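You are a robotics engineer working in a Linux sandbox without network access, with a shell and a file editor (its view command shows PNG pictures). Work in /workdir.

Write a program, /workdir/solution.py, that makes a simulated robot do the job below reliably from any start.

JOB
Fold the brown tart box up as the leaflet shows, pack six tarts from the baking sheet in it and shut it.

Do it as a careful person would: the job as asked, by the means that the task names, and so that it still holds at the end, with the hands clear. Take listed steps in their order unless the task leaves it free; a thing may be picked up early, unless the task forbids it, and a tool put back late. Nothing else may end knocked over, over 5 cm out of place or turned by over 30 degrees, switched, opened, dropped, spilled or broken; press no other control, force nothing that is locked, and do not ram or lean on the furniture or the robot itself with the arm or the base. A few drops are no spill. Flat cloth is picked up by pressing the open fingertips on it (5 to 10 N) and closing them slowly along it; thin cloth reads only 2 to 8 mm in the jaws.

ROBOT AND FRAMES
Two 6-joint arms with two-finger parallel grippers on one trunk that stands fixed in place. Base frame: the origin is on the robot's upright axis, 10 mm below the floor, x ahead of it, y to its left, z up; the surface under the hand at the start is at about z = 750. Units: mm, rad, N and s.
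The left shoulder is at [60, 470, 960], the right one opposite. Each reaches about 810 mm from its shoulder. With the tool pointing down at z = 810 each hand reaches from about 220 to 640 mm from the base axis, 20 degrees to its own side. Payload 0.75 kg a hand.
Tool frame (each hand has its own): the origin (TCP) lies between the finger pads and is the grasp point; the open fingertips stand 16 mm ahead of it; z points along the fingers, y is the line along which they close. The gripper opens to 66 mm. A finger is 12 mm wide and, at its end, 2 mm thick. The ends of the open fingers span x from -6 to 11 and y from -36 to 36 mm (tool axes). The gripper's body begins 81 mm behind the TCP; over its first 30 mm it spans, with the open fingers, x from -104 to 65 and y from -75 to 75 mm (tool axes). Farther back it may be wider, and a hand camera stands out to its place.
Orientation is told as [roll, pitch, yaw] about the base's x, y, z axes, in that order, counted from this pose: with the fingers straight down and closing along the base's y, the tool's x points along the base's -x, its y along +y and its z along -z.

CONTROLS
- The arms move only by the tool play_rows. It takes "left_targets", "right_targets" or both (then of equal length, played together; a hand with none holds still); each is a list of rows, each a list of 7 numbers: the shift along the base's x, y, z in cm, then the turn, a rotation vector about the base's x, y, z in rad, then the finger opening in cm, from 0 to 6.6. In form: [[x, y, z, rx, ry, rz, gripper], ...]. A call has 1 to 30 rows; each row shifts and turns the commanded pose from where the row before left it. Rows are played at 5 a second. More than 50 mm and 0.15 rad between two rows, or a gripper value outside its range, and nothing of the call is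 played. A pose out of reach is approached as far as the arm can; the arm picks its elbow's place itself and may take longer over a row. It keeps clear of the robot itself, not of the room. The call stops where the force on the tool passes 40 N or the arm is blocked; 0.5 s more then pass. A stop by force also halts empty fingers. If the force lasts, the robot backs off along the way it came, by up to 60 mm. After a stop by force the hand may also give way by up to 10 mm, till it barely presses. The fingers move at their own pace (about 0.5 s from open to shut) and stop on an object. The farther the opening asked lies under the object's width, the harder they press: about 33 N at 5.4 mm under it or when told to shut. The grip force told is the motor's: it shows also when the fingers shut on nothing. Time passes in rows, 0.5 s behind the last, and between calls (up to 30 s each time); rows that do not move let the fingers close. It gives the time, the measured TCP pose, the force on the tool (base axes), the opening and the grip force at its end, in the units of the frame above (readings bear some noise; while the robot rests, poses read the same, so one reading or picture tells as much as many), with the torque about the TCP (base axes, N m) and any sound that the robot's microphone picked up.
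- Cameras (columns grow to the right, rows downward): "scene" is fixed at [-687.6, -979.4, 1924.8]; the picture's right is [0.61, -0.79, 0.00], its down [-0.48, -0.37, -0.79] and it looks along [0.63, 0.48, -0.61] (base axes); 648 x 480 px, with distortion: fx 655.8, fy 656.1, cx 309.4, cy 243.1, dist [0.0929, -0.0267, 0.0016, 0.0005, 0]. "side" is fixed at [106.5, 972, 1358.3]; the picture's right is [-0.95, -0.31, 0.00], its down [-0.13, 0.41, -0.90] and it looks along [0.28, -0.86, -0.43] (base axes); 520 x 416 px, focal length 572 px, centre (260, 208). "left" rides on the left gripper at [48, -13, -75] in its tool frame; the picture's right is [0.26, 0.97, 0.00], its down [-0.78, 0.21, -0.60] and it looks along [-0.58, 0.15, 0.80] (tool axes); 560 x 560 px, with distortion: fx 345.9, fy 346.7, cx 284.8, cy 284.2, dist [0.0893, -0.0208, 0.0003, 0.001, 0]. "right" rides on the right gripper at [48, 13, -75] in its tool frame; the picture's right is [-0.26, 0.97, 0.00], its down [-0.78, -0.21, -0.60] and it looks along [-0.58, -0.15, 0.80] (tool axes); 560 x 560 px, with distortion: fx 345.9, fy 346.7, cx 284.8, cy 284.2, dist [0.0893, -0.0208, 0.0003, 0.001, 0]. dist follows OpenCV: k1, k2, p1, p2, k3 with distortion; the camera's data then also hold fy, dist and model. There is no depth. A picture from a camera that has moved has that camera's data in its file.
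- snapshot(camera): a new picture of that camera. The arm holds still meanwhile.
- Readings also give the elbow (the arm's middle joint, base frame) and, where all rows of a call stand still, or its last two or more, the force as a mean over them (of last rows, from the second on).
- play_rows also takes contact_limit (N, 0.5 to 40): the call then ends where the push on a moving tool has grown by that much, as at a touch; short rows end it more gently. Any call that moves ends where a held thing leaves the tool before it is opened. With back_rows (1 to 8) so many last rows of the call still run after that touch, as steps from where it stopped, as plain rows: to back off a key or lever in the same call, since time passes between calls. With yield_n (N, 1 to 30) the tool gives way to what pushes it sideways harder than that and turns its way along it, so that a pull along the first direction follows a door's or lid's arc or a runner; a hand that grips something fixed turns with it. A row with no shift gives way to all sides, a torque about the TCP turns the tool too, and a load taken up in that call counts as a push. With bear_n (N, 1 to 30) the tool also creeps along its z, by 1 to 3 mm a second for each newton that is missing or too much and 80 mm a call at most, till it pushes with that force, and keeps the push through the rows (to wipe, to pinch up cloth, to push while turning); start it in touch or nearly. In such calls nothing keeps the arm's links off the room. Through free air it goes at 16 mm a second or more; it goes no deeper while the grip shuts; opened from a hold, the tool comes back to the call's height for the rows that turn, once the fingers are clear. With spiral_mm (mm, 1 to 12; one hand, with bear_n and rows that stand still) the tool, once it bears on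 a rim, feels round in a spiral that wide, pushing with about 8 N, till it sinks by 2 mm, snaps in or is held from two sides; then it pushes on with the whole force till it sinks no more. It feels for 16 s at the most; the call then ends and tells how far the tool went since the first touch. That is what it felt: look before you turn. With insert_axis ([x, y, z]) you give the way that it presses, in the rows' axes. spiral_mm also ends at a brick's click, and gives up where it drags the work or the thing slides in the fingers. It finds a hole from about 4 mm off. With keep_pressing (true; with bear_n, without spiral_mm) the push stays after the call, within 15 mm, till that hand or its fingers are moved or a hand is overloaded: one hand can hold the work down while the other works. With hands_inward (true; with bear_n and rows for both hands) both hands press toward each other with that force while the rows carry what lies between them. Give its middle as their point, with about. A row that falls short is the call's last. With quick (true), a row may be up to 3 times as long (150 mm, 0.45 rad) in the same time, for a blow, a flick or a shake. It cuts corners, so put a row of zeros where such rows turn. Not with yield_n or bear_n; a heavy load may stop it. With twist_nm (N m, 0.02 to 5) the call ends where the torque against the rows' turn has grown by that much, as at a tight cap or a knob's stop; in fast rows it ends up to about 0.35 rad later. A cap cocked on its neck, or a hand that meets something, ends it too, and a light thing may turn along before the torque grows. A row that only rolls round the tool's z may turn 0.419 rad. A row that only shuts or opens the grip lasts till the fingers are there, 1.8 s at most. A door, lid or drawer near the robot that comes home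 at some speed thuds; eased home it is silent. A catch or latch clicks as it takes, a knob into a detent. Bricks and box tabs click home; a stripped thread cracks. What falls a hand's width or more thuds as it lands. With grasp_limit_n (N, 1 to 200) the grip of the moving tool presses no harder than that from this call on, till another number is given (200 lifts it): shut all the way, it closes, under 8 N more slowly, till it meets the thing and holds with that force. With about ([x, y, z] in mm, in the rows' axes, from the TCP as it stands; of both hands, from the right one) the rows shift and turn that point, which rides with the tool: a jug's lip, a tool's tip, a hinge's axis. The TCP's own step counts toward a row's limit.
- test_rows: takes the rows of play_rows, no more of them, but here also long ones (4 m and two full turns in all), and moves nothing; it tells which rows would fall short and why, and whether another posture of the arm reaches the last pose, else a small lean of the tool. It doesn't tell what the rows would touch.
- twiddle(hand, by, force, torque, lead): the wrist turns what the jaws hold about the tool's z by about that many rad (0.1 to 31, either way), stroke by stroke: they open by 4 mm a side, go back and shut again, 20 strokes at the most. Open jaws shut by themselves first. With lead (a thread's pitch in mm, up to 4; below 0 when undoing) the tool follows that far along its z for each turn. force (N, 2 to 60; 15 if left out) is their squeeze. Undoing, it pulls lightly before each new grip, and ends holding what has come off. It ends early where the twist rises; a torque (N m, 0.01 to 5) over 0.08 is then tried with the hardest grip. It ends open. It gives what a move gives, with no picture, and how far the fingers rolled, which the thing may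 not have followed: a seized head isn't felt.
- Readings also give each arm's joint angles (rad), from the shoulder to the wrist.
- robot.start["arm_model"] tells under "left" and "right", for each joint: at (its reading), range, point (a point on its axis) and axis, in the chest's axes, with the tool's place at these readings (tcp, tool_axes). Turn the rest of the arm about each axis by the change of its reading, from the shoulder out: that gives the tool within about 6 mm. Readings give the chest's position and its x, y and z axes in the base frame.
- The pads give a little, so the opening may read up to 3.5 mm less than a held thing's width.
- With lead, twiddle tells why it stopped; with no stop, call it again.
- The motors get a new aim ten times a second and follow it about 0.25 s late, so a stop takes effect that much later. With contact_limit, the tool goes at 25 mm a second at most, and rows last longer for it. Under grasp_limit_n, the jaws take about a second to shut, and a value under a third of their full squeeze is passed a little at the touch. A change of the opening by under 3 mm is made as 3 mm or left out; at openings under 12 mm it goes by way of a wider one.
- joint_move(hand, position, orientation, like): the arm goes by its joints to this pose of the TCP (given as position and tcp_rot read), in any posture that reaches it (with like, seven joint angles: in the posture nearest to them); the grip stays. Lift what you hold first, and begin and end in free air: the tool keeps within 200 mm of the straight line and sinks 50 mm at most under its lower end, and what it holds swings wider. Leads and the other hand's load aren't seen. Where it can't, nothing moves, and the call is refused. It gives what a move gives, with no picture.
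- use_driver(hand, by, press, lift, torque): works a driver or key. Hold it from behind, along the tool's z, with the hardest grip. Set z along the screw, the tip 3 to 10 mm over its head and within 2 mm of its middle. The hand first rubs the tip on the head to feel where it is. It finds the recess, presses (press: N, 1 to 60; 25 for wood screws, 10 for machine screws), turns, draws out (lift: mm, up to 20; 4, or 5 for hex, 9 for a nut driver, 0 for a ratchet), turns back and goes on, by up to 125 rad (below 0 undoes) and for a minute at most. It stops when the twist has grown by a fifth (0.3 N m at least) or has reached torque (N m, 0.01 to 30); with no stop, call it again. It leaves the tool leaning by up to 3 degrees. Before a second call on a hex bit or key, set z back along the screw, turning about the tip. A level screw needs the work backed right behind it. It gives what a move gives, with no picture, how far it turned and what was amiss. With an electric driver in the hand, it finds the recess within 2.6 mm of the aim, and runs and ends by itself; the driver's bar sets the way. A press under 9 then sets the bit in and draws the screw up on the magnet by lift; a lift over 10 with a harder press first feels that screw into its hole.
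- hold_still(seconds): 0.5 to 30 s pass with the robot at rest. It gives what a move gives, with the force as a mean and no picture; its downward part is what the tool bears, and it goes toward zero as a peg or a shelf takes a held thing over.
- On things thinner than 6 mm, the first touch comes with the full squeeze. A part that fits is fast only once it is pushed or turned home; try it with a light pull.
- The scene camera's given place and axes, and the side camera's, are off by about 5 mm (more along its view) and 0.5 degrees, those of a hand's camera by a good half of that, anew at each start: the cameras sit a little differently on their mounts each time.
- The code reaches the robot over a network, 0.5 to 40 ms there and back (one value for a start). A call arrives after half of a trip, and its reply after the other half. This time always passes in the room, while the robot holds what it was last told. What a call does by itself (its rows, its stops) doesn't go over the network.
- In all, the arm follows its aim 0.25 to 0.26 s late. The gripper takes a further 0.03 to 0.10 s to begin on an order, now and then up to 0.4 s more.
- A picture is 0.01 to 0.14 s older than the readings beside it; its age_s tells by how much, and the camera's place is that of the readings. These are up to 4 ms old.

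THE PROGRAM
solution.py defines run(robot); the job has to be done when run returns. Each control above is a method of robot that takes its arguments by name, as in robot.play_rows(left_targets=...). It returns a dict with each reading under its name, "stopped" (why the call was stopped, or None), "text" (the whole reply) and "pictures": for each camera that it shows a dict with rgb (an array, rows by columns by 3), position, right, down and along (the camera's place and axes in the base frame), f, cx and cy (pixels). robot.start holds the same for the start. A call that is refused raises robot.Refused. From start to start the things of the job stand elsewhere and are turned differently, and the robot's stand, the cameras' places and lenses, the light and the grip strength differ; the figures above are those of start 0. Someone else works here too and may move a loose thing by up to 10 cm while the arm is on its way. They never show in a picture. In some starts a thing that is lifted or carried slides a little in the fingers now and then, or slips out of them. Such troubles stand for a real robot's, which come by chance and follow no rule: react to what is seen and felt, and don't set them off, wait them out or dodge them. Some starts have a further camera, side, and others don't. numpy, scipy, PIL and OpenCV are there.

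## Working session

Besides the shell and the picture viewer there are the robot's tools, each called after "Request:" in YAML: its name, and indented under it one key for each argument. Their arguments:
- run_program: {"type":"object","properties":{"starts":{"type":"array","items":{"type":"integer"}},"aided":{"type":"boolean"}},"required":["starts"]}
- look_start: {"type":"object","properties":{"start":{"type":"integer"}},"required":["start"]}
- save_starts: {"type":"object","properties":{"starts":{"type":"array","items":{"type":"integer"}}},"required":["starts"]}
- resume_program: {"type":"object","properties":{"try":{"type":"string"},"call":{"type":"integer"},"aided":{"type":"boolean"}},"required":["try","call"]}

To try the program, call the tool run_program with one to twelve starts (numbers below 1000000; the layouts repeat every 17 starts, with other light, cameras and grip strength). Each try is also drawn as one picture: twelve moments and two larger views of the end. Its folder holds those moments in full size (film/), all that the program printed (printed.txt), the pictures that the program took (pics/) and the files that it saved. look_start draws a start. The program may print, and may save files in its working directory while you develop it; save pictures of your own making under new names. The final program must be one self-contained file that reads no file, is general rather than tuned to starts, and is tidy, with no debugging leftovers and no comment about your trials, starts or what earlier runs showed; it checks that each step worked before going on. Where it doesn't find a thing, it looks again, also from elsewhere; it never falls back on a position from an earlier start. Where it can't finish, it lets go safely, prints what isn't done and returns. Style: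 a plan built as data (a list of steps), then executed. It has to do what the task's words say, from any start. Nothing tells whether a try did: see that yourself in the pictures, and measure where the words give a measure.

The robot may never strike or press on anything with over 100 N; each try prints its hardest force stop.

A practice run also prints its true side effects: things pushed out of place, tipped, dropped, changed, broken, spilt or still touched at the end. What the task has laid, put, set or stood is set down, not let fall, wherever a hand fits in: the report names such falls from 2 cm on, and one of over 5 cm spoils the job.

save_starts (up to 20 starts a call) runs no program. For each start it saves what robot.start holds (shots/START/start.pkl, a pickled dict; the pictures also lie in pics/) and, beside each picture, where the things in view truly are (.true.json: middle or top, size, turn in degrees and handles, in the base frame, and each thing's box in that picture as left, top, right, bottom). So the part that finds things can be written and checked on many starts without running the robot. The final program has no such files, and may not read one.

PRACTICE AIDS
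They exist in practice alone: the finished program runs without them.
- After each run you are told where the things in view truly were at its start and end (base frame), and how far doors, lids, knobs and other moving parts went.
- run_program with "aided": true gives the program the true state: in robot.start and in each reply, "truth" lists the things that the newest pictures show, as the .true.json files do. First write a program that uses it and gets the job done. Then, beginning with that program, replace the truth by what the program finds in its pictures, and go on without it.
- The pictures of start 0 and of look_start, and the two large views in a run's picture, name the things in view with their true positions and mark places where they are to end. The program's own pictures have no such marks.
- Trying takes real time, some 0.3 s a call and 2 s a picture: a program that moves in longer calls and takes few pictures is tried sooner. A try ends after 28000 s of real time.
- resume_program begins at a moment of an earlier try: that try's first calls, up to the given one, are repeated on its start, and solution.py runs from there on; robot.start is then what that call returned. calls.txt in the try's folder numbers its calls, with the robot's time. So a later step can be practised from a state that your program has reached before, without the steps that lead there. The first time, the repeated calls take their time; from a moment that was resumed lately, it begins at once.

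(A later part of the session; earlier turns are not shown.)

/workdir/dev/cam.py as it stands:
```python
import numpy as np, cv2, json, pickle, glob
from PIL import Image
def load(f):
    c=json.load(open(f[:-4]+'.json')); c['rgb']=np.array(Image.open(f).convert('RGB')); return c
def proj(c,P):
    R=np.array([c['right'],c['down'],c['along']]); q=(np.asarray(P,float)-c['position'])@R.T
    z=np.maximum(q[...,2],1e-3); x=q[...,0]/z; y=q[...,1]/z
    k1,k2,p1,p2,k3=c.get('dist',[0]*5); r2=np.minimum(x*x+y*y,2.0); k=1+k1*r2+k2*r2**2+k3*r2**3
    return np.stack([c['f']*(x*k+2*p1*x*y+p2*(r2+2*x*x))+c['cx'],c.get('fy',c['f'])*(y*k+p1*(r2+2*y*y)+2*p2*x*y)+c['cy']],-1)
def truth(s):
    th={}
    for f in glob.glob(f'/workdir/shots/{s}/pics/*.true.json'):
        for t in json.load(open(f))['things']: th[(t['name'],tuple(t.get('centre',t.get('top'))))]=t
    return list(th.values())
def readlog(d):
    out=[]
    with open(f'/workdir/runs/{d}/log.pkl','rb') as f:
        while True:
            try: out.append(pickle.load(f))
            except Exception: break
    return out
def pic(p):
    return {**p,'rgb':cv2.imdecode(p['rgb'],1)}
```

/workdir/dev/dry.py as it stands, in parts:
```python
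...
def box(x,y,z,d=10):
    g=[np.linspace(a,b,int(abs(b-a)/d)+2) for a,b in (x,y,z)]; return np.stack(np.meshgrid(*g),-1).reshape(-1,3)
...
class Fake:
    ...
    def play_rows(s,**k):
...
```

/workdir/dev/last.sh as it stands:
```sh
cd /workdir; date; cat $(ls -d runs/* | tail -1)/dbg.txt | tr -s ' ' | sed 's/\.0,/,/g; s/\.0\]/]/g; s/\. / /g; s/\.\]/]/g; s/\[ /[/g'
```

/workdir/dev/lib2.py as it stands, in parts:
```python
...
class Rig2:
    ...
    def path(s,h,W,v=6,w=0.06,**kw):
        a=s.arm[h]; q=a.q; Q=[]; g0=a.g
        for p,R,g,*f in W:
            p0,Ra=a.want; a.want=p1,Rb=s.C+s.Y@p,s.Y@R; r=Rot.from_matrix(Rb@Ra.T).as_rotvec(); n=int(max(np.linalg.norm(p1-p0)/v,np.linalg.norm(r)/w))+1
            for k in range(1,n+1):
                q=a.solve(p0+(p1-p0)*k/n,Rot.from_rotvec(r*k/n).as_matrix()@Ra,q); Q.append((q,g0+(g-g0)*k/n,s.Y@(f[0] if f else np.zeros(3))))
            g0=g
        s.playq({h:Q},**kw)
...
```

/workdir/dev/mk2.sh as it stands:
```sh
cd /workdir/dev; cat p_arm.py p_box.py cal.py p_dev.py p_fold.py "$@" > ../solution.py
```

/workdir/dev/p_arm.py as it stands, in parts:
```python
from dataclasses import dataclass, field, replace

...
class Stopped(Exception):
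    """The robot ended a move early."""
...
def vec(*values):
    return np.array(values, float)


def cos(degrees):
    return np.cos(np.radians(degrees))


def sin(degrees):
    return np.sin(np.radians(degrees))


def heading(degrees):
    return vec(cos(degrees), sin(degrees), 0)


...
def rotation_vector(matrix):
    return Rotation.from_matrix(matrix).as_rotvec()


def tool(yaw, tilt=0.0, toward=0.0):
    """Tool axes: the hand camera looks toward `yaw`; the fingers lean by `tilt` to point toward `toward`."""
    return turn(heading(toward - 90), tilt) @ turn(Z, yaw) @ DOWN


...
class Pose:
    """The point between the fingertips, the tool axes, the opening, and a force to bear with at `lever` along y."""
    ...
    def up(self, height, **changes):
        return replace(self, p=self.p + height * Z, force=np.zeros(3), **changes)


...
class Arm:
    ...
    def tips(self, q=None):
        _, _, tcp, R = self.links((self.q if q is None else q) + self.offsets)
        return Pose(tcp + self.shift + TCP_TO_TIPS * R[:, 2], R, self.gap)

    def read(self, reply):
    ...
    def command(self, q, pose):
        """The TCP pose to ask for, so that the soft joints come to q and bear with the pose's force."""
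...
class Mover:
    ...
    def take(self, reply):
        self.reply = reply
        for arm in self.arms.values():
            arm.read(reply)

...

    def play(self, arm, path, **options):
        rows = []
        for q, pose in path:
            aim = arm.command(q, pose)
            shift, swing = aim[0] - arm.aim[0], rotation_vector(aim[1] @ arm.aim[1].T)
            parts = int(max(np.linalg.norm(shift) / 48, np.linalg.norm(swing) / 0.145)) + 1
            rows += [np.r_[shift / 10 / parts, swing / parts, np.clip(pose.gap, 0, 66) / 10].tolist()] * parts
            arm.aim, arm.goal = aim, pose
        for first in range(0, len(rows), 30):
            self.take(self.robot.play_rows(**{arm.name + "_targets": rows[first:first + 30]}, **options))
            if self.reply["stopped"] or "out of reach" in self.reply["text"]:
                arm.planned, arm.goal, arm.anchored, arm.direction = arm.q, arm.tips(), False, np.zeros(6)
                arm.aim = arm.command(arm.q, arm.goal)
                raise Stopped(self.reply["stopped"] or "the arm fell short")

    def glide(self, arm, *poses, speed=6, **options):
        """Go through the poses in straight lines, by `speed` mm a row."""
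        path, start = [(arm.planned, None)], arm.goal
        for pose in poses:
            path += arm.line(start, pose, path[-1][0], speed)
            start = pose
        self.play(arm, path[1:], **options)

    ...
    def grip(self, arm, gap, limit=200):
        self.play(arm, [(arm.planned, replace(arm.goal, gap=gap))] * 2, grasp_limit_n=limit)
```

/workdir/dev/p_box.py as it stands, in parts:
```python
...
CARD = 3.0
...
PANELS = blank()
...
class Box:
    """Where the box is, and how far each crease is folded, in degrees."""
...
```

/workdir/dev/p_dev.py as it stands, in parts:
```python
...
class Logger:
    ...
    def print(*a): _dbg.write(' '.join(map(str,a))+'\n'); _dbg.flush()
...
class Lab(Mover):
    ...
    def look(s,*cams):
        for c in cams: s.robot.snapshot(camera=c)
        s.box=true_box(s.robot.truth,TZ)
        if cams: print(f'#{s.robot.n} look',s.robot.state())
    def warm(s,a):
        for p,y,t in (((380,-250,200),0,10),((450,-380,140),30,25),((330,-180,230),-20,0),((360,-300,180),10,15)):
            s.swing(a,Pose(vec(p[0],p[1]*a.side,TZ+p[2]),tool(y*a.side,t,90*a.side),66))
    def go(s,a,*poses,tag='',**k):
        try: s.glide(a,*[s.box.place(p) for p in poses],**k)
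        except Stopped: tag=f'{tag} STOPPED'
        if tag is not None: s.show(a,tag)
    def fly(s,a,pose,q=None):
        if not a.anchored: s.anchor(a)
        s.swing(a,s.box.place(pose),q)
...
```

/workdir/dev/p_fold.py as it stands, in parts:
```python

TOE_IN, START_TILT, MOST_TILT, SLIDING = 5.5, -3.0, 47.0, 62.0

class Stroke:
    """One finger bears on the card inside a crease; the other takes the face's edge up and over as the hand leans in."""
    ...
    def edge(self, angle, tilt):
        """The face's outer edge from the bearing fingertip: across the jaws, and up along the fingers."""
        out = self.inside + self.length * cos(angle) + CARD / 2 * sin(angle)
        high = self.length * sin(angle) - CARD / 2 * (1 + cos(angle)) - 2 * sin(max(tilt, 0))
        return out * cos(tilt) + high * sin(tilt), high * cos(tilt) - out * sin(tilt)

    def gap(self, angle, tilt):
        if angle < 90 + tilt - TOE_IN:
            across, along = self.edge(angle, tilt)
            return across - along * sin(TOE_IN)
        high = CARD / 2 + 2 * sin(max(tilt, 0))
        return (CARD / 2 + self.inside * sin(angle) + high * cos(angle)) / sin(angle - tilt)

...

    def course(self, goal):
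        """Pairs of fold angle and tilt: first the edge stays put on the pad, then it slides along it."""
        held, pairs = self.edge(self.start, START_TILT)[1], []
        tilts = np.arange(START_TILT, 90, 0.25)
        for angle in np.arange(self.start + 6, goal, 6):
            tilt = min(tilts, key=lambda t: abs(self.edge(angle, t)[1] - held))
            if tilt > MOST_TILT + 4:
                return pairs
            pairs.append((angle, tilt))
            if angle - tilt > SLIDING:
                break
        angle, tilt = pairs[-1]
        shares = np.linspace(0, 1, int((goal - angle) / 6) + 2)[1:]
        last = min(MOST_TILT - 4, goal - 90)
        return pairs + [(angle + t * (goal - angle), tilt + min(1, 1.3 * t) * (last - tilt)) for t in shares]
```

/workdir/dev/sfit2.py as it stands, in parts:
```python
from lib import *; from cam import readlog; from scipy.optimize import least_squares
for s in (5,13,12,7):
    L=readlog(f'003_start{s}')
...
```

View /workdir/pics/a.jpg

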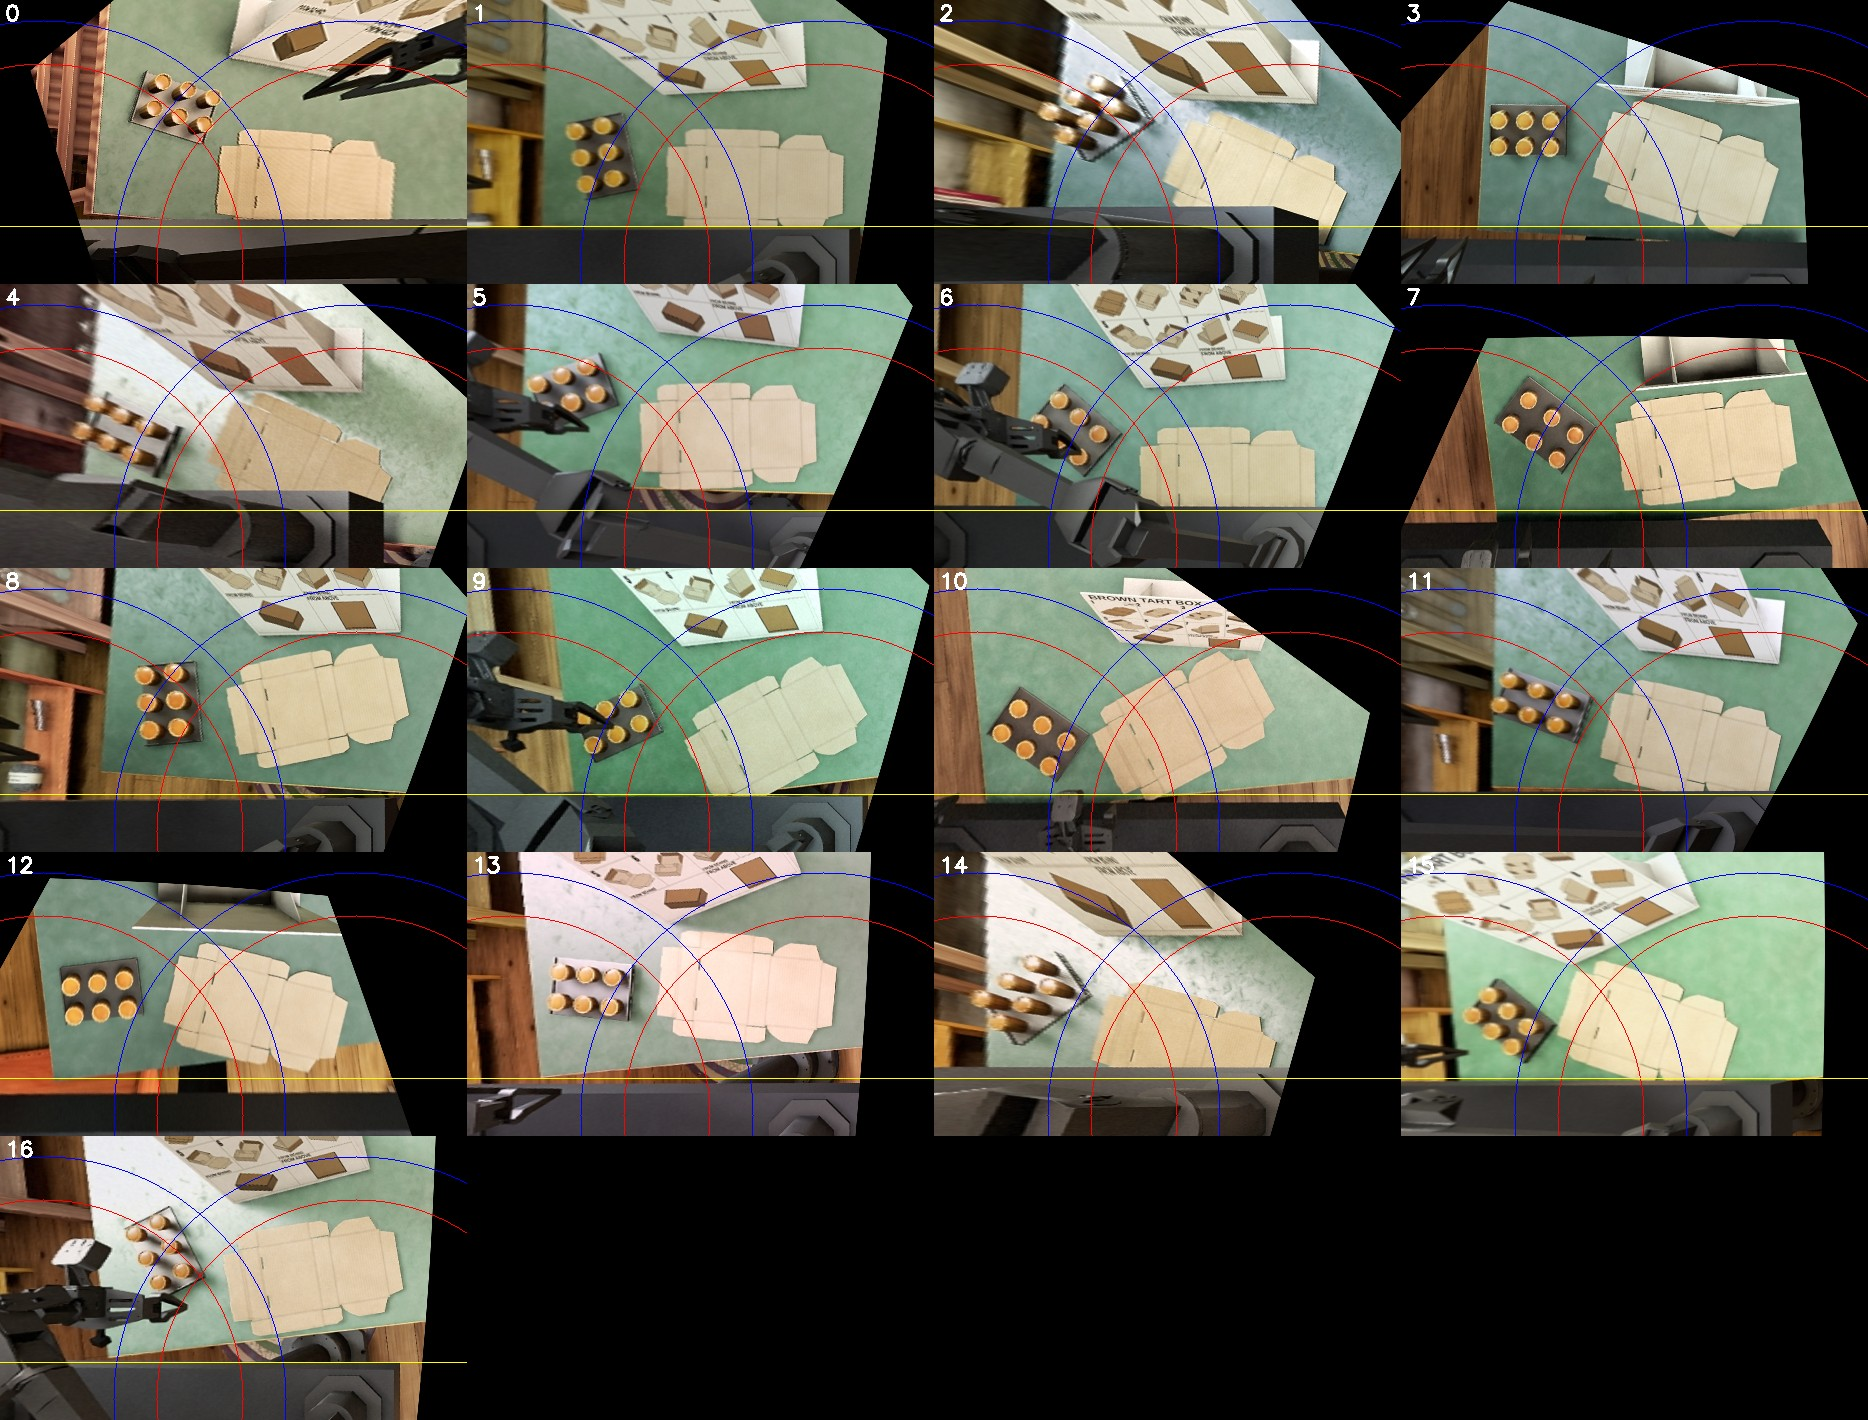

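```bash
cd /workdir/dev && python3 - <<'E'
s=open('p_arm.py').read()
old=s[s.index("    def play(self, arm, path"):s.index("    def glide(")]
new='''    def play(self, arm, path, holding=False, **options):
        """Play the path; unless something is being carried, go on where the robot merely misses a thing in the jaws."""
        rows, places = [], []
        for place, (q, pose) in enumerate(path):
            aim = arm.command(q, pose)
            shift, swing = aim[0] - arm.aim[0], rotation_vector(aim[1] @ arm.aim[1].T)
            parts = int(max(np.linalg.norm(shift) / 48, np.linalg.norm(swing) / 0.145)) + 1
            rows += [np.r_[shift / 10 / parts, swing / parts, np.clip(pose.gap, 0, 66) / 10].tolist()] * parts
            places += [place] * parts
            arm.aim, arm.goal = aim, pose
        for first in range(0, len(rows), 30):
            self.take(self.robot.play_rows(**{arm.name + "_targets": rows[first:first + 30]}, **options))
            reason = self.reply["stopped"] or ("the arm fell short" if "out of reach" in self.reply["text"] else "")
            if reason:
                arm.planned, arm.goal, arm.anchored, arm.direction = arm.q, arm.tips(), False, np.zeros(6)
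                arm.aim = arm.command(arm.q, arm.goal)
                if holding or "left the tool" not in reason:
                    raise Stopped(reason)
                row = re.search(r"in row (\\d+)", self.reply["text"])
                done = min(first + (int(row.group(1)) if row else 30), len(rows))
                return self.play(arm, path[min(places[done - 1] + 1, len(path) - 1):], **options)

'''
s=s.replace(old,new).replace("from dataclasses import","import re\nfrom dataclasses import")
open('p_arm.py','w').write(s)
s=open('p_fold.py').read()
old=s[s.index("    def course("):]
new='''    def lifting(self):
        """Pairs of fold angle and tilt at which the edge stays put on the pad."""
        held, pairs = self.edge(self.start, START_TILT)[1], [(self.start, START_TILT)]
        tilts = np.arange(START_TILT, 90, 0.25)
        while pairs[-1][0] - pairs[-1][1] < SLIDING:
            angle = pairs[-1][0] + 6
            tilt = min(tilts, key=lambda t: abs(self.edge(angle, t)[1] - held))
            if tilt > MOST_TILT:
                break
            pairs.append((angle, tilt))
        return pairs

    def closing(self, goal):
        """The pairs that follow once the edge can slide on the pad; at last the fingertip pushes the face."""
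        first, leaning = self.lifting()[-1]
        pairs = []
        for angle in np.linspace(first, goal, int((goal - first) / 6) + 2)[1:] if first - leaning >= SLIDING else []:
            upright = max(angle, 90)
            tilt = np.degrees(np.arctan2(PUSH_RADIUS * sin(upright) - CARD / 2 * (1 + cos(upright)) + 2,
                                         self.inside + PUSH_RADIUS * cos(upright)))
            share = min(1, (angle - first) / min(30, goal - first))
            pairs.append((angle, leaning + share * (min(tilt, MOST_TILT) - leaning)))
        return pairs
'''
s=s.replace(old,new).replace("MOST_TILT, SLIDING = 5.5, -3.0, 47.0, 62.0","MOST_TILT, SLIDING, PUSH_RADIUS = 5.5, -3.0, 45.0, 60.0, 24.0")
open('p_fold.py','w').write(s)
E
cat > y1.py <<'E'
KEY=398; TZ=739.0
def stroke(m,c,out,L,yaw,start,goal,inside=26,press=None):
    a=m.R; first=start<12; press=press or (19 if first else 14)
    d=min(12 if first else inside,59-L*cos(start)-1.5*sin(start)+L*sin(start)*.1); k=Stroke(c,out,L,yaw,start,d); g=k.gap(start,START_TILT); G=min(66,g+9)
    p=replace(k.pose(START_TILT,g),gap=G); m.fly(a,p.up(75)); m.go(a,p.up(8),speed=10,tag=None)
    m.go(a,p,replace(p,force=-6*Z),speed=3,tag=f'down {d:.0f}')
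    def at(t,share,gap): q=k.pose(t,g,press); return replace(q,lever=q.lever*share,gap=gap)
    C=k.lifting()
    if start<45:
        k.crease=k.crease-heading(out)*1.5
        m.go(a,k.pose(START_TILT,g,6),k.pose(START_TILT,g,6),at(-2.9,.3,g),speed=4,tag=None,grasp_limit_n=9)
        m.go(a,at(-2.8,.5,g-9),at(-2.6,.7,g-9),at(-2.3,.9,g-9),at(-1.5,1,g-9),at(0,1,g-9),*[k.pose(t,k.gap(f,t),press-t/12,9*np.clip((SLIDING-f+t)/15,0,1)) for f,t in C[1:]],speed=15,tag=str(np.round(C[-1])),grasp_limit_n=9 if first else 7)
        C2=k.closing(goal); C+=C2
    else:
        k.inside+=(G-g)/2; m.go(a,k.pose(-2.9,G,press),speed=4,tag=None); C2=C[1:]+k.closing(goal); C=C2
    if C2: m.go(a,*[k.pose(t,k.gap(f,t),press-3) for f,t in C2],speed=7,tag=str(np.round(C[-1])),grasp_limit_n=200)
    f,t=C[-1]
    m.go(a,k.pose(t,min(66,k.gap(f,t)+12),8),k.pose(t*.5,66,5),k.pose(t*.4,66).up(10),k.pose(0,66).up(75),speed=12,tag='free',grasp_limit_n=200); m.look()
    return f
def fold(m,name,along,yaw,goal,inside=26):
    P=PANELS[name]; c=vec(*P.crease)+along*heading(P.outward+90)[:2]
    m.fly(m.R,Pose(vec(*c,150),tool(yaw),66)); m.look('right')
    for i in range(6):
        print('--',name,m.box.angles[name])
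        if stroke(m,c,P.outward,P.length,yaw,m.box.angles[name],goal,inside)>goal-1: break
def hold(m,name,along,rho,yaw,gap=30,angle=None):
    P=PANELS[name]; f=m.box.angles[name] if angle is None else angle
    return Pose(vec(*P.crease,1.5)+along*heading(P.outward+90)+rho*(cos(f)*heading(P.outward)+sin(f)*Z),tool(yaw,f-90,P.outward),gap)
def carry(m,name,x,y,yaw):
    a=m.R; p=hold(m,name,0,22,90); m.fly(a,p.up(60)); m.go(a,replace(p,p=p.p-35*p.R[:,2]),p,speed=8,tag='at'); m.grip(a,0,20); p=replace(p,gap=0)
    m.box=Box(vec(x,y,TZ),yaw,m.box.angles); m.go(a,p,speed=10,tag='moved'); m.grip(a,30); p=replace(p,gap=30); m.go(a,replace(p,p=p.p-60*p.R[:,2]),speed=15,tag='off'); m.look()
E
cat > x4.py <<'E'
def run(robot):
    m=Lab(robot); m.warm(m.R)
    fold(m,'near side',0,90,140)
    fold(m,'near wing',0,90,140); fold(m,'near wing',0,90,176,48)
    fold(m,'far wing',0,90,140); fold(m,'far wing',0,90,165,48)
    fold(m,'flap',0,0,140); fold(m,'flap',0,0,180,48)
    m.fly(m.R,Pose(vec(0,0,150),tool(90),66)); m.look('right')
    carry(m,'near side',400,-300,0)
    fold(m,'far side',0,90,140)
    m.look('right','scene')
E
sh mk2.sh y1.py x4.py && python3 dry.py 5 | tail -5
```

```text
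call 278 slab -134 pitch 1.52
call 279 slab -134 pitch 1.52
call 280 slab -134 pitch 1.42
call 281 slab -144 pitch 1.43
ok 320 calls 730 s
```

Request:
resume_program:
  try: "021_start5"
  call: 49
  aided: true

```text
start 5: the program crashed; ended at 319 s after 98 calls; force stops 1, the hardest at 51 N; side effects: none; picture: runs/022_start5/film.png
truly, at the start (base frame, mm): brown tart box middle [398.0, -130.0, 742.0], turned -178.0 degrees; tart middle [463.0, 313.0, 754.0], turned 78.0 degrees; brown tart box inside top [398.0, -132.0, 743.0], turned -178.0 degrees; tart middle [568.0, 272.0, 754.0], turned 41.0 degrees; tart middle [594.0, 202.0, 754.0], turned -33.0 degrees; tart middle [543.0, 341.0, 754.0], turned 115.0 degrees; tart middle [515.0, 173.0, 754.0], turned -70.0 degrees; tart middle [489.0, 243.0, 754.0], turned 4.0 degrees; brown tart box front wall middle [395.0, -23.0, 742.0], turned to -0.0 degrees (shut 90.0, open 0.0); brown tart box wall top middle [394.0, 6.0, 742.0], turned to -0.0 degrees (shut 90.0, open 0.0); brown tart box inner wall middle [393.0, 34.0, 742.0], turned to -0.0 degrees (shut 90.0, open 0.0); brown tart box right front ear middle [263.0, -27.0, 742.0], turned to -0.0 degrees (shut 90.0, open 0.0); brown tart box right side middle [266.0, -134.0, 742.0], turned to 0.0 degrees (shut 90.0, open 0.0); baking sheet middle [529.0, 257.0, 745.0], turned 20.0 degrees; brown tart box left front ear middle [527.0, -19.0, 742.0], turned to -0.0 degrees (shut 90.0, open 0.0); brown tart box left side middle [530.0, -126.0, 742.0], turned to 0.0 degrees (shut 90.0, open 0.0)
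truly, at the end (base frame, mm): brown tart box middle [432.0, -57.0, 742.0], turned 174.0 degrees; tart middle [469.0, 328.0, 754.0], turned 77.0 degrees; brown tart box inside top [432.0, -59.0, 743.0], turned 174.0 degrees; tart middle [572.0, 286.0, 754.0], turned 40.0 degrees; tart middle [597.0, 215.0, 754.0], turned -34.0 degrees; tart middle [548.0, 356.0, 754.0], turned 114.0 degrees; tart middle [517.0, 188.0, 754.0], turned -71.0 degrees; tart middle [493.0, 258.0, 754.0], turned 3.0 degrees; brown tart box right side middle [302.0, -43.0, 751.0], turned to 20.8 degrees (shut 90.0, open 0.0); brown tart box right back ear middle [291.0, -149.0, 751.0], turned to 0.2 degrees (shut 90.0, open 0.0); brown tart box right front ear middle [314.0, 64.0, 751.0], turned to 0.0 degrees (shut 90.0, open 0.0); brown tart box back wall middle [420.0, -164.0, 742.0], turned to 0.0 degrees (shut 90.0, open 0.0); brown tart box front wall middle [444.0, 49.0, 742.0], turned to -0.0 degrees (shut 90.0, open 0.0); brown tart box wall top middle [447.0, 78.0, 742.0], turned to 0.0 degrees (shut 90.0, open 0.0); brown tart box right lid wing middle [301.0, -257.0, 760.0], turned to 70.9 degrees (shut 90.0, open 0.0); brown tart box inner wall middle [450.0, 106.0, 742.0], turned to 0.0 degrees (shut 90.0, open 0.0)
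truly, parts that move: brown tart box front wall turns from 90 (shut) to 0 (open) degrees: -0 at the start, -0 to 0.5 on the way, -0 at the end; brown tart box wall top turns from 90 (shut) to 0 (open) degrees: -0 at the start, -0 to -0 on the way, 0 at the end; brown tart box inner wall turns from 90 (shut) to 0 (open) degrees: -0 at the start, -0 to -0 on the way, 0 at the end; brown tart box right front ear turns from 90 (shut) to 0 (open) degrees: -0 at the start, -0 to -0 on the way, 0 at the end; brown tart box right side turns from 90 (shut) to 0 (open) degrees: 0 at the start, 0 to 101.3 on the way, 20.8 at the end; brown tart box left front ear turns from 90 (shut) to 0 (open) degrees: -0 at the start, -0 to -0 on the way, 0 at the end; brown tart box left side turns from 90 (shut) to 0 (open) degrees: 0 at the start, 0 to 3.6 on the way, 3.6 at the end; brown tart box back wall turns from 90 (shut) to 0 (open) degrees: -0 at the start, -0.1 to 0.1 on the way, 0 at the end
Traceback (most recent call last):
  File "solution.py", line 487, in run
    carry(m,'near side',400,-300,0)
    ~~~~~^^^^^^^^^^^^^^^^^^^^^^^^^^
  File "solution.py", line 478, in carry
    a=m.R; p=hold(m,name,0,22,90); m.fly(a,p.up(60)); m.go(a,replace(p,p=p.p-35*p.R[:,2]),p,speed=8,tag='at'); m.grip(a,0,20); p=replace(p,gap=0)
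                                   ~~~~~^^^^^^^^^^^^
  File "solution.py", line 389, in fly
    s.swing(a,s.box.place(pose),q)
    ~~~~~~~^^^^^^^^^^^^^^^^^^^^^^^
  File "solution.py", line 251, in swing
    self.play(arm, [(start + t * (q - start), pose) for t in shares])
    ~~~~~~~~~^^^^^^^^^^^^^^^^^^^^^^^^^^^^^^^^^^^^^^^^^^^^^^^^^^^^^^^^
  File "solution.py", line 233, in play
    raise Stopped(reason)
<run_path>.Stopped: the arm fell short
```

```bash
sh /workdir/dev/last.sh
```

```text
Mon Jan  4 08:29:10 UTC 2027
#8 look NS=18 NW=24 FW=20 flap=20 FS=4 box=(394, -127, 742, 0, 0)
-- near side 18.0
#11 r down 11 [-124.1 -0.3 1.8] e [-0.1 -0.3 0.6] F [0 -1 16] g 65.7/66 0.1 
#13 r [72 40] [-116.4 -0.5 19.3] e [-4 -0.5 -0.7] F [-11 -3 15] g 48.1/41 5.8 NS=68 box=(394, -126, 742, 0, 0)
#14 r free [-125.8 0.6 76.7] e [0.6 0.6 -1 ] F [6 8 -3] g 65.5/66 0.0 NS=31 box=(396, -126, 742, 0, 0)
-- near side 30.6
#17 r down 17 [-118.5 -0.1 1.9] e [-0 -0.1 0.7] F [1 -2 16] g 65.5/66 0.1 NS=30
#19 r [97 44] [-102.1 -2.3 15.4] e [0.4 -2.3 -2.4] F [-11 -4 14] g 33.6/35 0.0 NS=101 box=(397, -127, 742, 1, 0)
#20 r free [-120.6 -0.3 76.8] e [0.6 -0.3 -0.9] F [5 8 -3] g 65.9/66 0.1 NS=50 box=(401, -127, 742, 0, 0)
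-- near side 49.9
#23 r down 26 [-106.2 -0.6 4.3] e [1.3 -0.6 3 ] F [-1 -2 18] g 63.2/63 1.0 NS=10 box=(418, -134, 760, -2, 10)
#25 r [140 45] [-83.8 -4.8 9.6] e [-1.2 -4.8 -1.2] F [-16 -7 19] g 16.0/19 0.1 NS=20 box=(424, -136, 742, -2, 0)
#26 r free [-108.6 -0.4 76.1] e [0.3 -0.4 -1.6] F [6 7 -4] g 65.5/66 0.0 box=(430, -136, 742, -3, 0)
#28 look 
-- near wing 23.5
#31 r down 21 [-110.7 -224.3 1.7] e [-0.3 -0.3 0.5] F [3 2 20] g 65.5/66 0.1 
#33 r [96 42] [-96.3 -224.4 16.6] e [-2.1 -0.4 -0.5] F [-12 -1 14] g 38.0/35 1.7 NW=92 box=(431, -136, 742, -3, 0)
#34 r free [-112 -224.2 78.1] e [0.8 -0.2 0.4] F [7 3 -3] g 65.9/66 0.2 NW=44 box=(432, -136, 742, -3, 0)
-- near wing 44.4
#37 r down 26 [-106 -225.5 1.1] e [-3.2 -1.5 -0.2] F [-0 -0 20] g 62.2/62 0.9 box=(433, -135, 742, -2, 0)
#39 r [74 12] [-96.9 -225 6.9] e [-1.2 -1 -0.5] F [-10 -2 16] g 42.2/43 0.0 NW=73 box=(433, -135, 742, -3, 0)
#40 r [140 45] [-83.5 -225.8 9.2] e [-3.2 -1.8 -0.5] F [-15 -2 17] g 15.3/16 0.1 NW=133
#41 r free [-106.9 -224.2 77.6] e [0.8 -0.2 -0.1] F [7 3 -3] g 65.9/66 0.1 NW=67 box=(435, -134, 742, -2, 0)
#43 look 
-- near wing 66.8
#46 r down 45 [-87.1 -224.7 1.3] e [-1.2 -0.7 0.1] F [2 1 21] g 65.9/66 0.1 NW=51 box=(440, -128, 742, 1, 0)
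#48 r [176 8] [-64.1 -223.8 8.1] e [-3.8 0.2 4.1] F [-5 0 31] g 17.0/15 12.1 NW=131 box=(444, -127, 742, 1, 0)
#49 r free [-88 -225.2 76.3] e [-2 -1.2 -1.4] F [1 1 -6] g 65.9/66 0.1 NW=71 box=(448, -127, 742, 1, 0)
#51 look 
-- far wing 20.5
#54 r down 20 [111.5 -222.9 1.3] e [0.1 1.1 0.2] F [-3 -0 10] g 65.7/66 0.1 
#56 r [92 44] [94.9 -224.4 17.3] e [-0.4 -0.4 -0.8] F [7 -0 11] g 35.5/33 7.1 FW=68 box=(439, -125, 742, -2, 0)
#57 r free [113.8 -223.2 76.9] e [-0.1 0.8 -0.8] F [-12 -2 0] g 65.7/66 0.0 FW=33 box=(438, -125, 742, -2, 0)
-- far wing 32.8
#60 r down 25 [107.8 -223.7 1.3] e [1.2 0.3 0.1] F [5 2 12] g 65.1/66 0.0 
#62 r [87 26] [95.5 -223.5 12.3] e [0.9 0.5 -0.4] F [8 2 10] g 41.4/41 0.2 FW=87
#63 r [140 45] [81.9 -224.3 9.1] e [0.4 -0.3 -0.4] F [7 2 12] g 14.7/15 0.1 FW=136 box=(436, -125, 742, -2, 0)
#64 r free [110.1 -222.9 76.8] e [0.9 1.1 -0.9] F [-10 -2 1] g 65.9/66 0.1 FW=75 box=(435, -125, 742, -2, 0)
#66 look 
-- far wing 74.9
#69 r down 48 [81.7 -222.1 1.4] e [0.4 1.9 0.1] F [-0 -1 12] g 62.4/63 0.0 FW=57 box=(430, -118, 742, -6, 0)
#71 r [165 16] [64.4 -222.6 6.6] e [2.3 1.4 -0.1] F [3 1 11] g 26.5/26 2.1 FW=112 box=(428, -118, 742, -6, 0)
#72 r free [83.6 -222.9 79.3] e [0.9 1.1 1.6] F [-1 0 -6] g 65.9/66 0.1 FW=75 box=(424, -117, 742, -6, 0)
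#74 look 
-- flap 19.9
#77 r down 20 [-0.8 -295.5 1.2] e [-0.8 -0.8 -0 ] F [-2 -1 14] g 65.9/66 0.0 NS=21
#79 r [92 44] [-2.6 -279.1 15.4] e [-2.6 -0.4 -2.7] F [-2 -8 14] g 33.6/33 0.8 flap=100
#80 r free [-0.4 -297 77 ] e [-0.4 0 -0.7] F [8 3 -4] g 65.9/66 0.0 flap=48 box=(424, -116, 742, -6, 0)
-- flap 48.4
#83 r down 26 [-1.6 -283.2 1.2] e [-1.6 1.7 -0.2] F [-0 -1 16] g 60.1/60 0.7 flap=40 box=(425, -110, 742, -6, 0)
#85 r [140 45] [-2.9 -262 10.1] e [-2.9 -0.2 -0.8] F [-4 -9 21] g 18.3/19 0.0 flap=133 box=(425, -111, 742, -6, 0)
#86 r free [-0.4 -287.5 76.6] e [-0.4 0.6 -1.1] F [8 3 -4] g 65.7/66 0.1 flap=67 box=(425, -110, 742, -6, 0)
#88 look 
-- flap 67.0
#91 r down 45 [-0.8 -268.9 3.7] e [-0.8 0.2 2.4] F [-3 -2 23] g 65.7/66 0.3 flap=0 box=(428, -84, 742, -7, 0)
#92 TEXT stopped in row 3 (right hand): the force on the tool passed its limit at 51 N (the readings are from after the stop); the commanded pose is now the me
#92 r None STOPPED [-1.7 -268.9 1.4] e [0 0 0] F [-1 -0 4] g 65.9/66 0.3 flap=23 box=(428, -83, 742, -7, 0)
#93 r [180 4] [5.2 -242.5 6.8] e [5.2 -7.3 4 ] F [2 -6 25] g 32.5/-2 32.8 flap=24 box=(436, -44, 742, -6, 0)
#94 r free [-0.5 -269.5 76.1] e [-0.5 -0.4 -1.6] F [0 1 -7] g 65.5/66 0.0 flap=23 box=(432, -57, 742, -6, 0)
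#97 look 
#98 TEXT right hand out of reach, approached as far as the arm can: row 12 (row 12: the arm would meet the robot's body; short by 6.0 mm and 0.052 rad)
```

```bash
cd /workdir/dev
python3 - <<'E'
s=open('y1.py').read()
old=s[s.index("def stroke"):s.index("def fold")]
new='''def stroke(m,c,out,L,yaw,start,goal,inside=26,press=None):
    a=m.R; first=start<12; press=press or (19 if first else 14); reach=L*cos(start)+1.5*sin(start)+4.5
    d=min(16 if first else inside,65.5-reach); k=Stroke(c,out,L,yaw,start,d); G=d+reach
    p=k.pose(START_TILT,G); m.fly(a,p.up(75)); m.go(a,p.up(8),speed=10,tag=None)
    m.go(a,p,replace(p,force=-6*Z),speed=3,tag=f'down {d:.0f}')
    def at(t,share,gap): q=k.pose(t,g,press); return replace(q,lever=q.lever*share,gap=gap)
    if start<45:
        k.inside-=2; k.crease=k.crease-heading(out)*1; g=k.gap(start,START_TILT); C=k.lifting()
        m.go(a,k.pose(START_TILT,g,6),k.pose(START_TILT,g,6),at(-2.9,.3,g),speed=4,tag=None,grasp_limit_n=9)
        sl=9 if first else 6
        m.go(a,at(-2.8,.5,g-sl),at(-2.6,.7,g-sl),at(-2.3,.9,g-sl),at(-1.5,1,g-sl),at(0,1,g-sl),*[k.pose(t,k.gap(f,t),press-t/12,sl*np.clip((SLIDING-f+t)/25,0,1)) for f,t in C[1:]],speed=15,tag=str(np.round(C[-1])),grasp_limit_n=9 if first else 7)
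        C2=k.closing(min(goal,138)); C+=C2
    else:
        C=k.lifting()[1:]+k.closing(min(goal,138)); C2=C; m.go(a,k.pose(-2.9,G,press),speed=4,tag=None)
    if C2: m.go(a,*[k.pose(t,k.gap(f,t),press-3) for f,t in C2],speed=7,tag=str(np.round(C[-1])),grasp_limit_n=200)
    f,t=C[-1]
    if f>137 and goal>145:
        p=k.pose(t,k.gap(f,t)); o=heading(out); sg=np.sign(p.R[:,1]@o); B=p.p+sg*p.R[:,1]*p.gap/2-k.crease-1.5*Z; rho=np.sqrt(B@B-1.5**2); P=[]
        for u in np.linspace(0,1,8)[1:]:
            h=138+(goal-138)*u**1.5; r=rho+0*u; B=k.crease+1.5*Z+r*(cos(h)*o+sin(h)*Z)+1.5*(sin(h)*o-cos(h)*Z); gp=p.gap+(42-p.gap)*min(1,1.5*u)
            tt=np.degrees(np.arcsin((B[2]-4.1-2*u)/gp)); R=tool(yaw,tt,out); P.append(Pose(B-sg*R[:,1]*gp/2,R,gp,-11*Z,sg*gp/2*min(1,3*u-1)))
        m.go(a,*P[:4],speed=6,tag=f'iron {rho:.0f}'); m.go(a,*P[4:],speed=6,tag='iron'); m.go(a,P[-1].up(75),speed=10,tag='free'); m.look(); return goal
    m.go(a,k.pose(t,min(66,k.gap(f,t)+12),8),k.pose(t*.5,66,5),k.pose(t*.4,66).up(10),k.pose(0,66).up(75),speed=12,tag='free',grasp_limit_n=200); m.look()
    return f
'''
open('y1.py','w').write(s.replace(old,new).replace(">goal-1",">goal-3"))
E
cat > x4.py <<'E'
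def run(robot):
    m=Lab(robot); m.warm(m.R)
    fold(m,'near side',0,90,140)
    fold(m,'near wing',0,90,180)
    fold(m,'far wing',0,90,180)
    fold(m,'flap',0,0,180)
    m.fly(m.R,Pose(vec(0,0,150),tool(90),66)); m.look('right')
    if m.box.angles['near side']<55: return
    carry(m,'near side',400,-300,0)
    fold(m,'far side',0,90,140)
    m.look('right','scene')
E
sh mk2.sh y1.py x4.py && python3 dry.py 5 | tail -3
```

```text
call 113 slab 152 pitch 0.15
call 119 slab 152 pitch 0.15
ok 160 calls 355 s
```

Request:
resume_program:
  try: "021_start5"
  call: 49
  aided: true

```text
start 5: the program ran to its end; ended at 362 s after 115 calls; force stops 0; side effects: none; picture: runs/023_start5/film.png
truly, at the start (base frame, mm): brown tart box middle [398.0, -130.0, 742.0], turned -178.0 degrees; tart middle [463.0, 313.0, 754.0], turned 78.0 degrees; brown tart box inside top [398.0, -132.0, 743.0], turned -178.0 degrees; tart middle [568.0, 272.0, 754.0], turned 41.0 degrees; tart middle [594.0, 202.0, 754.0], turned -33.0 degrees; tart middle [543.0, 341.0, 754.0], turned 115.0 degrees; tart middle [515.0, 173.0, 754.0], turned -70.0 degrees; tart middle [489.0, 243.0, 754.0], turned 4.0 degrees; brown tart box front wall middle [395.0, -23.0, 742.0], turned to -0.0 degrees (shut 90.0, open 0.0); brown tart box wall top middle [394.0, 6.0, 742.0], turned to -0.0 degrees (shut 90.0, open 0.0); brown tart box inner wall middle [393.0, 34.0, 742.0], turned to -0.0 degrees (shut 90.0, open 0.0); brown tart box right front ear middle [263.0, -27.0, 742.0], turned to -0.0 degrees (shut 90.0, open 0.0); brown tart box right side middle [266.0, -134.0, 742.0], turned to 0.0 degrees (shut 90.0, open 0.0); baking sheet middle [529.0, 257.0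, 745.0], turned 20.0 degrees; brown tart box left front ear middle [527.0, -19.0, 742.0], turned to -0.0 degrees (shut 90.0, open 0.0); brown tart box left side middle [530.0, -126.0, 742.0], turned to 0.0 degrees (shut 90.0, open 0.0)
truly, at the end (base frame, mm): brown tart box middle [362.0, -226.0, 742.0], turned 178.0 degrees; tart middle [463.0, 313.0, 754.0], turned 78.0 degrees; brown tart box inside top [362.0, -227.0, 743.0], turned 178.0 degrees; tart middle [568.0, 272.0, 754.0], turned 41.0 degrees; tart middle [594.0, 202.0, 754.0], turned -33.0 degrees; tart middle [543.0, 341.0, 754.0], turned 115.0 degrees; tart middle [515.0, 173.0, 754.0], turned -70.0 degrees; tart middle [489.0, 243.0, 754.0], turned 4.0 degrees; brown tart box left side middle [479.0, -230.0, 765.0], turned to 65.3 degrees (shut 90.0, open 0.0); brown tart box left front ear middle [482.0, -122.0, 765.0], turned to -0.0 degrees (shut 90.0, open 0.0); brown tart box left back ear middle [476.0, -336.0, 765.0], turned to -0.0 degrees (shut 90.0, open 0.0); brown tart box front wall middle [365.0, -119.0, 742.0], turned to 0.1 degrees (shut 90.0, open 0.0); brown tart box back wall middle [358.0, -333.0, 742.0], turned to 0.0 degrees (shut 90.0, open 0.0); brown tart box wall top middle [366.0, -90.0, 742.0], turned to -0.0 degrees (shut 90.0, open 0.0); brown tart box inner wall middle [367.0, -61.0, 742.0], turned to -0.0 degrees (shut 90.0, open 0.0); brown tart box left lid wing middle [464.0, -442.0, 760.0], turned to 67.6 degrees (shut 90.0, open 0.0)
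truly, parts that move: brown tart box front wall turns from 90 (shut) to 0 (open) degrees: -0 at the start, -0 to 0.1 on the way, 0.1 at the end; brown tart box wall top turns from 90 (shut) to 0 (open) degrees: -0 at the start, -0 to -0 on the way, -0 at the end; brown tart box inner wall turns from 90 (shut) to 0 (open) degrees: -0 at the start, -0 to -0 on the way, -0 at the end; brown tart box right front ear turns from 90 (shut) to 0 (open) degrees: -0 at the start, -0 to -0 on the way, 0 at the end; brown tart box right side turns from 90 (shut) to 0 (open) degrees: 0 at the start, 0 to 132.4 on the way, 65.5 at the end; brown tart box left front ear turns from 90 (shut) to 0 (open) degrees: -0 at the start, -0 to -0 on the way, -0 at the end; brown tart box left side turns from 90 (shut) to 0 (open) degrees: 0 at the start, 0 to 128.6 on the way, 65.3 at the end; brown tart box right back ear turns from 90 (shut) to 0 (open) degrees: 0 at the start, 0 to 0 on the way, 0 at the end
```

```bash
sh /workdir/dev/last.sh
```

```text
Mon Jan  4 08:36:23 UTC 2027
#8 look NS=18 NW=24 FW=20 flap=20 FS=4 box=(394, -127, 742, 0, 0)
-- near side 18.0
#11 r down 12 [-126.9 -0.6 1.2] e [0.3 -0.6 0.2] F [-3 -6 14] g 65.7/66 0.0 
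#13 r [72 42] [-115.2 -1.4 20 ] e [-1.4 -1.4 -0.2] F [-10 -1 14] g 48.3/43 5.1 NS=68 box=(395, -127, 742, 0, 0)
#14 r free [-128 0.2 77.6] e [0.6 0.2 -0.1] F [6 8 -2] g 65.9/66 0.1 NS=32 box=(396, -127, 742, 0, 0)
-- near side 31.8
#17 r down 17 [-122.3 -1.1 2 ] e [0.1 -1.1 1 ] F [1 -2 14] g 65.9/66 0.1 
#19 r [92 40] [-105.9 -3.6 15.8] e [0 -3.6 -1.2] F [-10 -2 14] g 37.2/38 0.0 NS=89 box=(400, -127, 742, 0, 0)
#20 r free [-123.7 0.1 76.6] e [0 0.1 -1.1] F [6 8 -3] g 65.9/66 0.0 NS=42 box=(403, -127, 742, 0, 0)
-- near side 42.0
#23 r down 22 [-116.1 -1.1 1.9] e [1.1 -1.1 0.9] F [-1 -2 16] g 65.9/66 0.0 
#25 r [84 22] [-105.8 -0.8 10.6] e [-1.9 -0.8 -0.4] F [-11 -4 13] g 39.3/40 0.0 NS=83 box=(402, -127, 742, 0, 0)
#26 r [138 45] [-90.9 -5.3 8.2] e [-1 -5.3 -0.4] F [-13 -6 18] g 11.8/13 0.1 NS=132 box=(406, -129, 742, 1, 0)
#27 r free [-117.6 -0.6 76.3] e [0.9 -0.6 -1.4] F [6 8 -2] g 65.9/66 0.0 NS=67 box=(412, -128, 742, 0, 0)
#29 look 
-- near wing 23.5
#32 r down 21 [-113 -223.9 1.4] e [0.7 0.1 0.5] F [1 1 16] g 65.9/66 0.1 
#34 r [96 44] [-95.8 -224.4 16 ] e [-0.1 -0.4 -1.3] F [-11 0 13] g 34.0/36 1.6 NW=98 box=(412, -128, 742, 1, 0)
#35 r free [-112.9 -224.1 79 ] e [2.1 -0.1 1.3] F [7 3 -3] g 65.9/66 0.0 NW=49 box=(417, -125, 742, 4, 0)
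-- near wing 49.2
#38 r down 26 [-103.8 -225.1 1.4] e [2.1 -1.1 0.3] F [0 1 10] g 60.1/60 0.1 
#40 r [138 45] [-84.3 -226.8 8.9] e [-2.2 -2.8 -1.1] F [-13 -0 16] g 14.5/17 0.0 NS=66 NW=140
#41 r iron 20 [-68.5 -225.7 5.8] e [-3.2 -1.7 -2.3] F [1 0 9] g 37.8/38 0.0 NW=78 box=(442, -121, 742, 5, 0)
#42 r iron [-64.6 -225.5 1.5] e [-3.6 -1.5 -3.1] F [0 1 7] g 41.4/42 0.0 NW=72 box=(446, -120, 742, 5, 0)
#43 r free [-61.3 -225.3 80.8] e [-0.2 -1.3 1.3] F [-1 -0 -7] g 42.0/42 0.0 
#45 look 
-- far wing 20.5
#48 r down 20 [115.3 -225.1 1.2] e [0.8 -1.1 0.2] F [6 1 13] g 65.1/66 0.1 
#50 r [86 41] [99.1 -225.4 16.4] e [0.6 -1.4 -1.4] F [7 -0 5] g 37.8/38 0.7 NW=71 FW=68 box=(439, -118, 742, 3, 0)
#51 r free [115.7 -224.7 76.4] e [-0.1 -0.7 -1.3] F [-13 -2 -1] g 65.7/66 0.1 FW=34 box=(437, -118, 742, 3, 0)
-- far wing 33.7
#54 r down 25 [110.5 -224.4 1.4] e [0.2 -0.4 0.4] F [-1 0 14] g 64.7/66 0.1 
#56 r [88 27] [96.9 -224.7 12.5] e [0.9 -0.7 -0.1] F [11 2 9] g 40.1/39 0.1 FW=84 box=(436, -118, 742, 3, 0)
#57 r [138 45] [84.5 -224.7 9 ] e [0.7 -0.7 -0.2] F [8 1 11] g 14.5/14 0.1 FW=131 box=(435, -118, 742, 3, 0)
#58 r iron 18 [66.2 -227.5 5.3] e [-0.5 -3.5 -2.3] F [-3 -1 8] g 37.2/38 0.1 FW=71 box=(414, -119, 742, 0, 0)
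#59 r iron [61.7 -227.5 1.5] e [-0.8 -3.5 -3.1] F [-7 -2 9] g 40.9/42 0.1 FW=68 box=(410, -119, 742, 0, 0)
#60 r free [62.9 -226.1 77.7] e [0.3 -2.1 -1.8] F [0 0 -6] g 40.9/42 0.2 box=(410, -119, 742, -1, 0)
#62 look 
-- flap 19.9
#65 r down 21 [-0.4 -299.4 1 ] e [-0.4 -1.8 0 ] F [1 -0 13] g 65.9/66 0.1 
#67 r [86 41] [-1.1 -287.8 17.2] e [-1.1 -6 -0.6] F [-2 -9 17] g 41.4/38 5.4 flap=78 box=(410, -118, 742, -1, 0)
#68 r free [-0.9 -300.6 77.3] e [-0.9 -1.6 -0.4] F [7 2 -4] g 65.7/66 0.2 flap=36 box=(410, -117, 742, -1, 0)
-- flap 36.4
#71 r down 26 [0.4 -293.3 1.4] e [0.4 -1 0.4] F [1 0 17] g 65.7/66 0.0 
#73 r [84 22] [0.4 -284.5 10.9] e [0.4 -5.3 -0.3] F [-5 -9 18] g 41.6/40 0.0 flap=78 box=(410, -118, 742, -1, 0)
#74 r [138 45] [-2.9 -269.5 8.8] e [-2.9 -3.4 -0.8] F [-4 -8 20] g 14.7/15 0.1 flap=131 box=(409, -115, 742, -1, 0)
#75 r iron 19 [-0.6 -257.8 5.6] e [-0.6 -8.7 -2.2] F [7 -2 8] g 37.6/38 0.1 flap=71 box=(409, -91, 742, -1, 0)
#76 r iron [-1.5 -251.9 1.2] e [-1.5 -7 -3.3] F [5 -1 4] g 42.2/42 0.0 flap=68 box=(408, -83, 742, 0, 0)
#77 r free [-0.6 -248 79.8] e [-0.6 -3.1 0.2] F [-1 0 -6] g 42.6/42 0.1 box=(408, -82, 742, 0, 0)
#79 look 
#81 r at [-116.2 -2.7 20.7] e [-0.9 -2.7 -0.9] F [-3 -7 3] g 29.6/30 0.3 
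#83 TEXT right hand out of reach, approached as far as the arm can: row 15 (row 15: the arm would meet the robot's body; short by 6.0 mm and 0.0 rad)
#83 r moved STOPPED [-112.8 74.4 22.7] e [0 0 0] F [2 6 -5] g 2.1/2 20.4 box=(402, -223, 743, 1, 1)
#85 r off [-137.9 0.8 79.5] e [1.9 0.8 3.1] F [5 4 -5] g 30.0/30 0.0 box=(401, -224, 742, 0, 0)
#88 look 
-- far side 3.6
#91 r down 10 [128.3 0.5 1.6] e [-1 0.5 0.6] F [-0 0 14] g 65.3/66 0.0 
#93 r [58 44] [115.8 -1.6 21.1] e [-1.1 -1.6 -1.5] F [6 1 17] g 47.0/44 9.0 FS=47 box=(391, -224, 742, -1, 0)
#94 r free [130.4 -0 76.4] e [-0.2 -0 -1.3] F [-12 -6 0] g 65.1/66 0.1 FS=20
-- far side 19.8
#97 r down 12 [126 0.5 1.7] e [-0.8 0.5 0.7] F [-4 -1 14] g 64.0/66 0.1 
#99 r [74 41] [112.4 -1.6 18.6] e [-0.8 -1.6 -1.2] F [3 1 12] g 43.3/42 5.6 FS=64 box=(380, -224, 742, -1, 0)
#100 r free [128.2 -0.4 76.1] e [0.2 -0.4 -1.6] F [-11 -5 1] g 65.9/66 0.0 FS=30 box=(378, -225, 742, -1, 0)
-- far side 29.7
#103 r down 16 [120.7 0.4 1.8] e [-2.6 0.4 0.8] F [-4 -3 15] g 65.1/66 0.0 
#105 r [90 42] [106.5 -1.3 16.7] e [-0.5 -1.3 -1.2] F [4 1 13] g 37.8/39 0.4 FS=84 box=(369, -225, 742, -2, 0)
#106 r free [124 0.4 76.2] e [-0.6 0.4 -1.5] F [-10 -5 0] g 65.9/66 0.0 FS=39 box=(368, -225, 742, -2, 0)
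-- far side 39.4
#109 r down 20 [118.1 1 1.9] e [-0.5 1 0.9] F [-4 -2 15] g 65.1/66 0.1 
#111 r [93 31] [104.6 -0.2 13.6] e [2.1 -0.2 0.4] F [7 3 11] g 37.8/37 0.1 FS=90 box=(367, -225, 742, -2, 0)
#112 r [138 45] [92.7 -0.8 8.2] e [1.6 -0.8 -0.1] F [8 3 13] g 11.5/12 0.1 FS=129 box=(364, -226, 742, -2, 0)
#113 r free [119.6 0.2 75.1] e [-0.4 0.2 -2.6] F [-9 -5 1] g 65.9/66 0.0 FS=65 box=(362, -226, 742, -2, 0)
#115 look 
```

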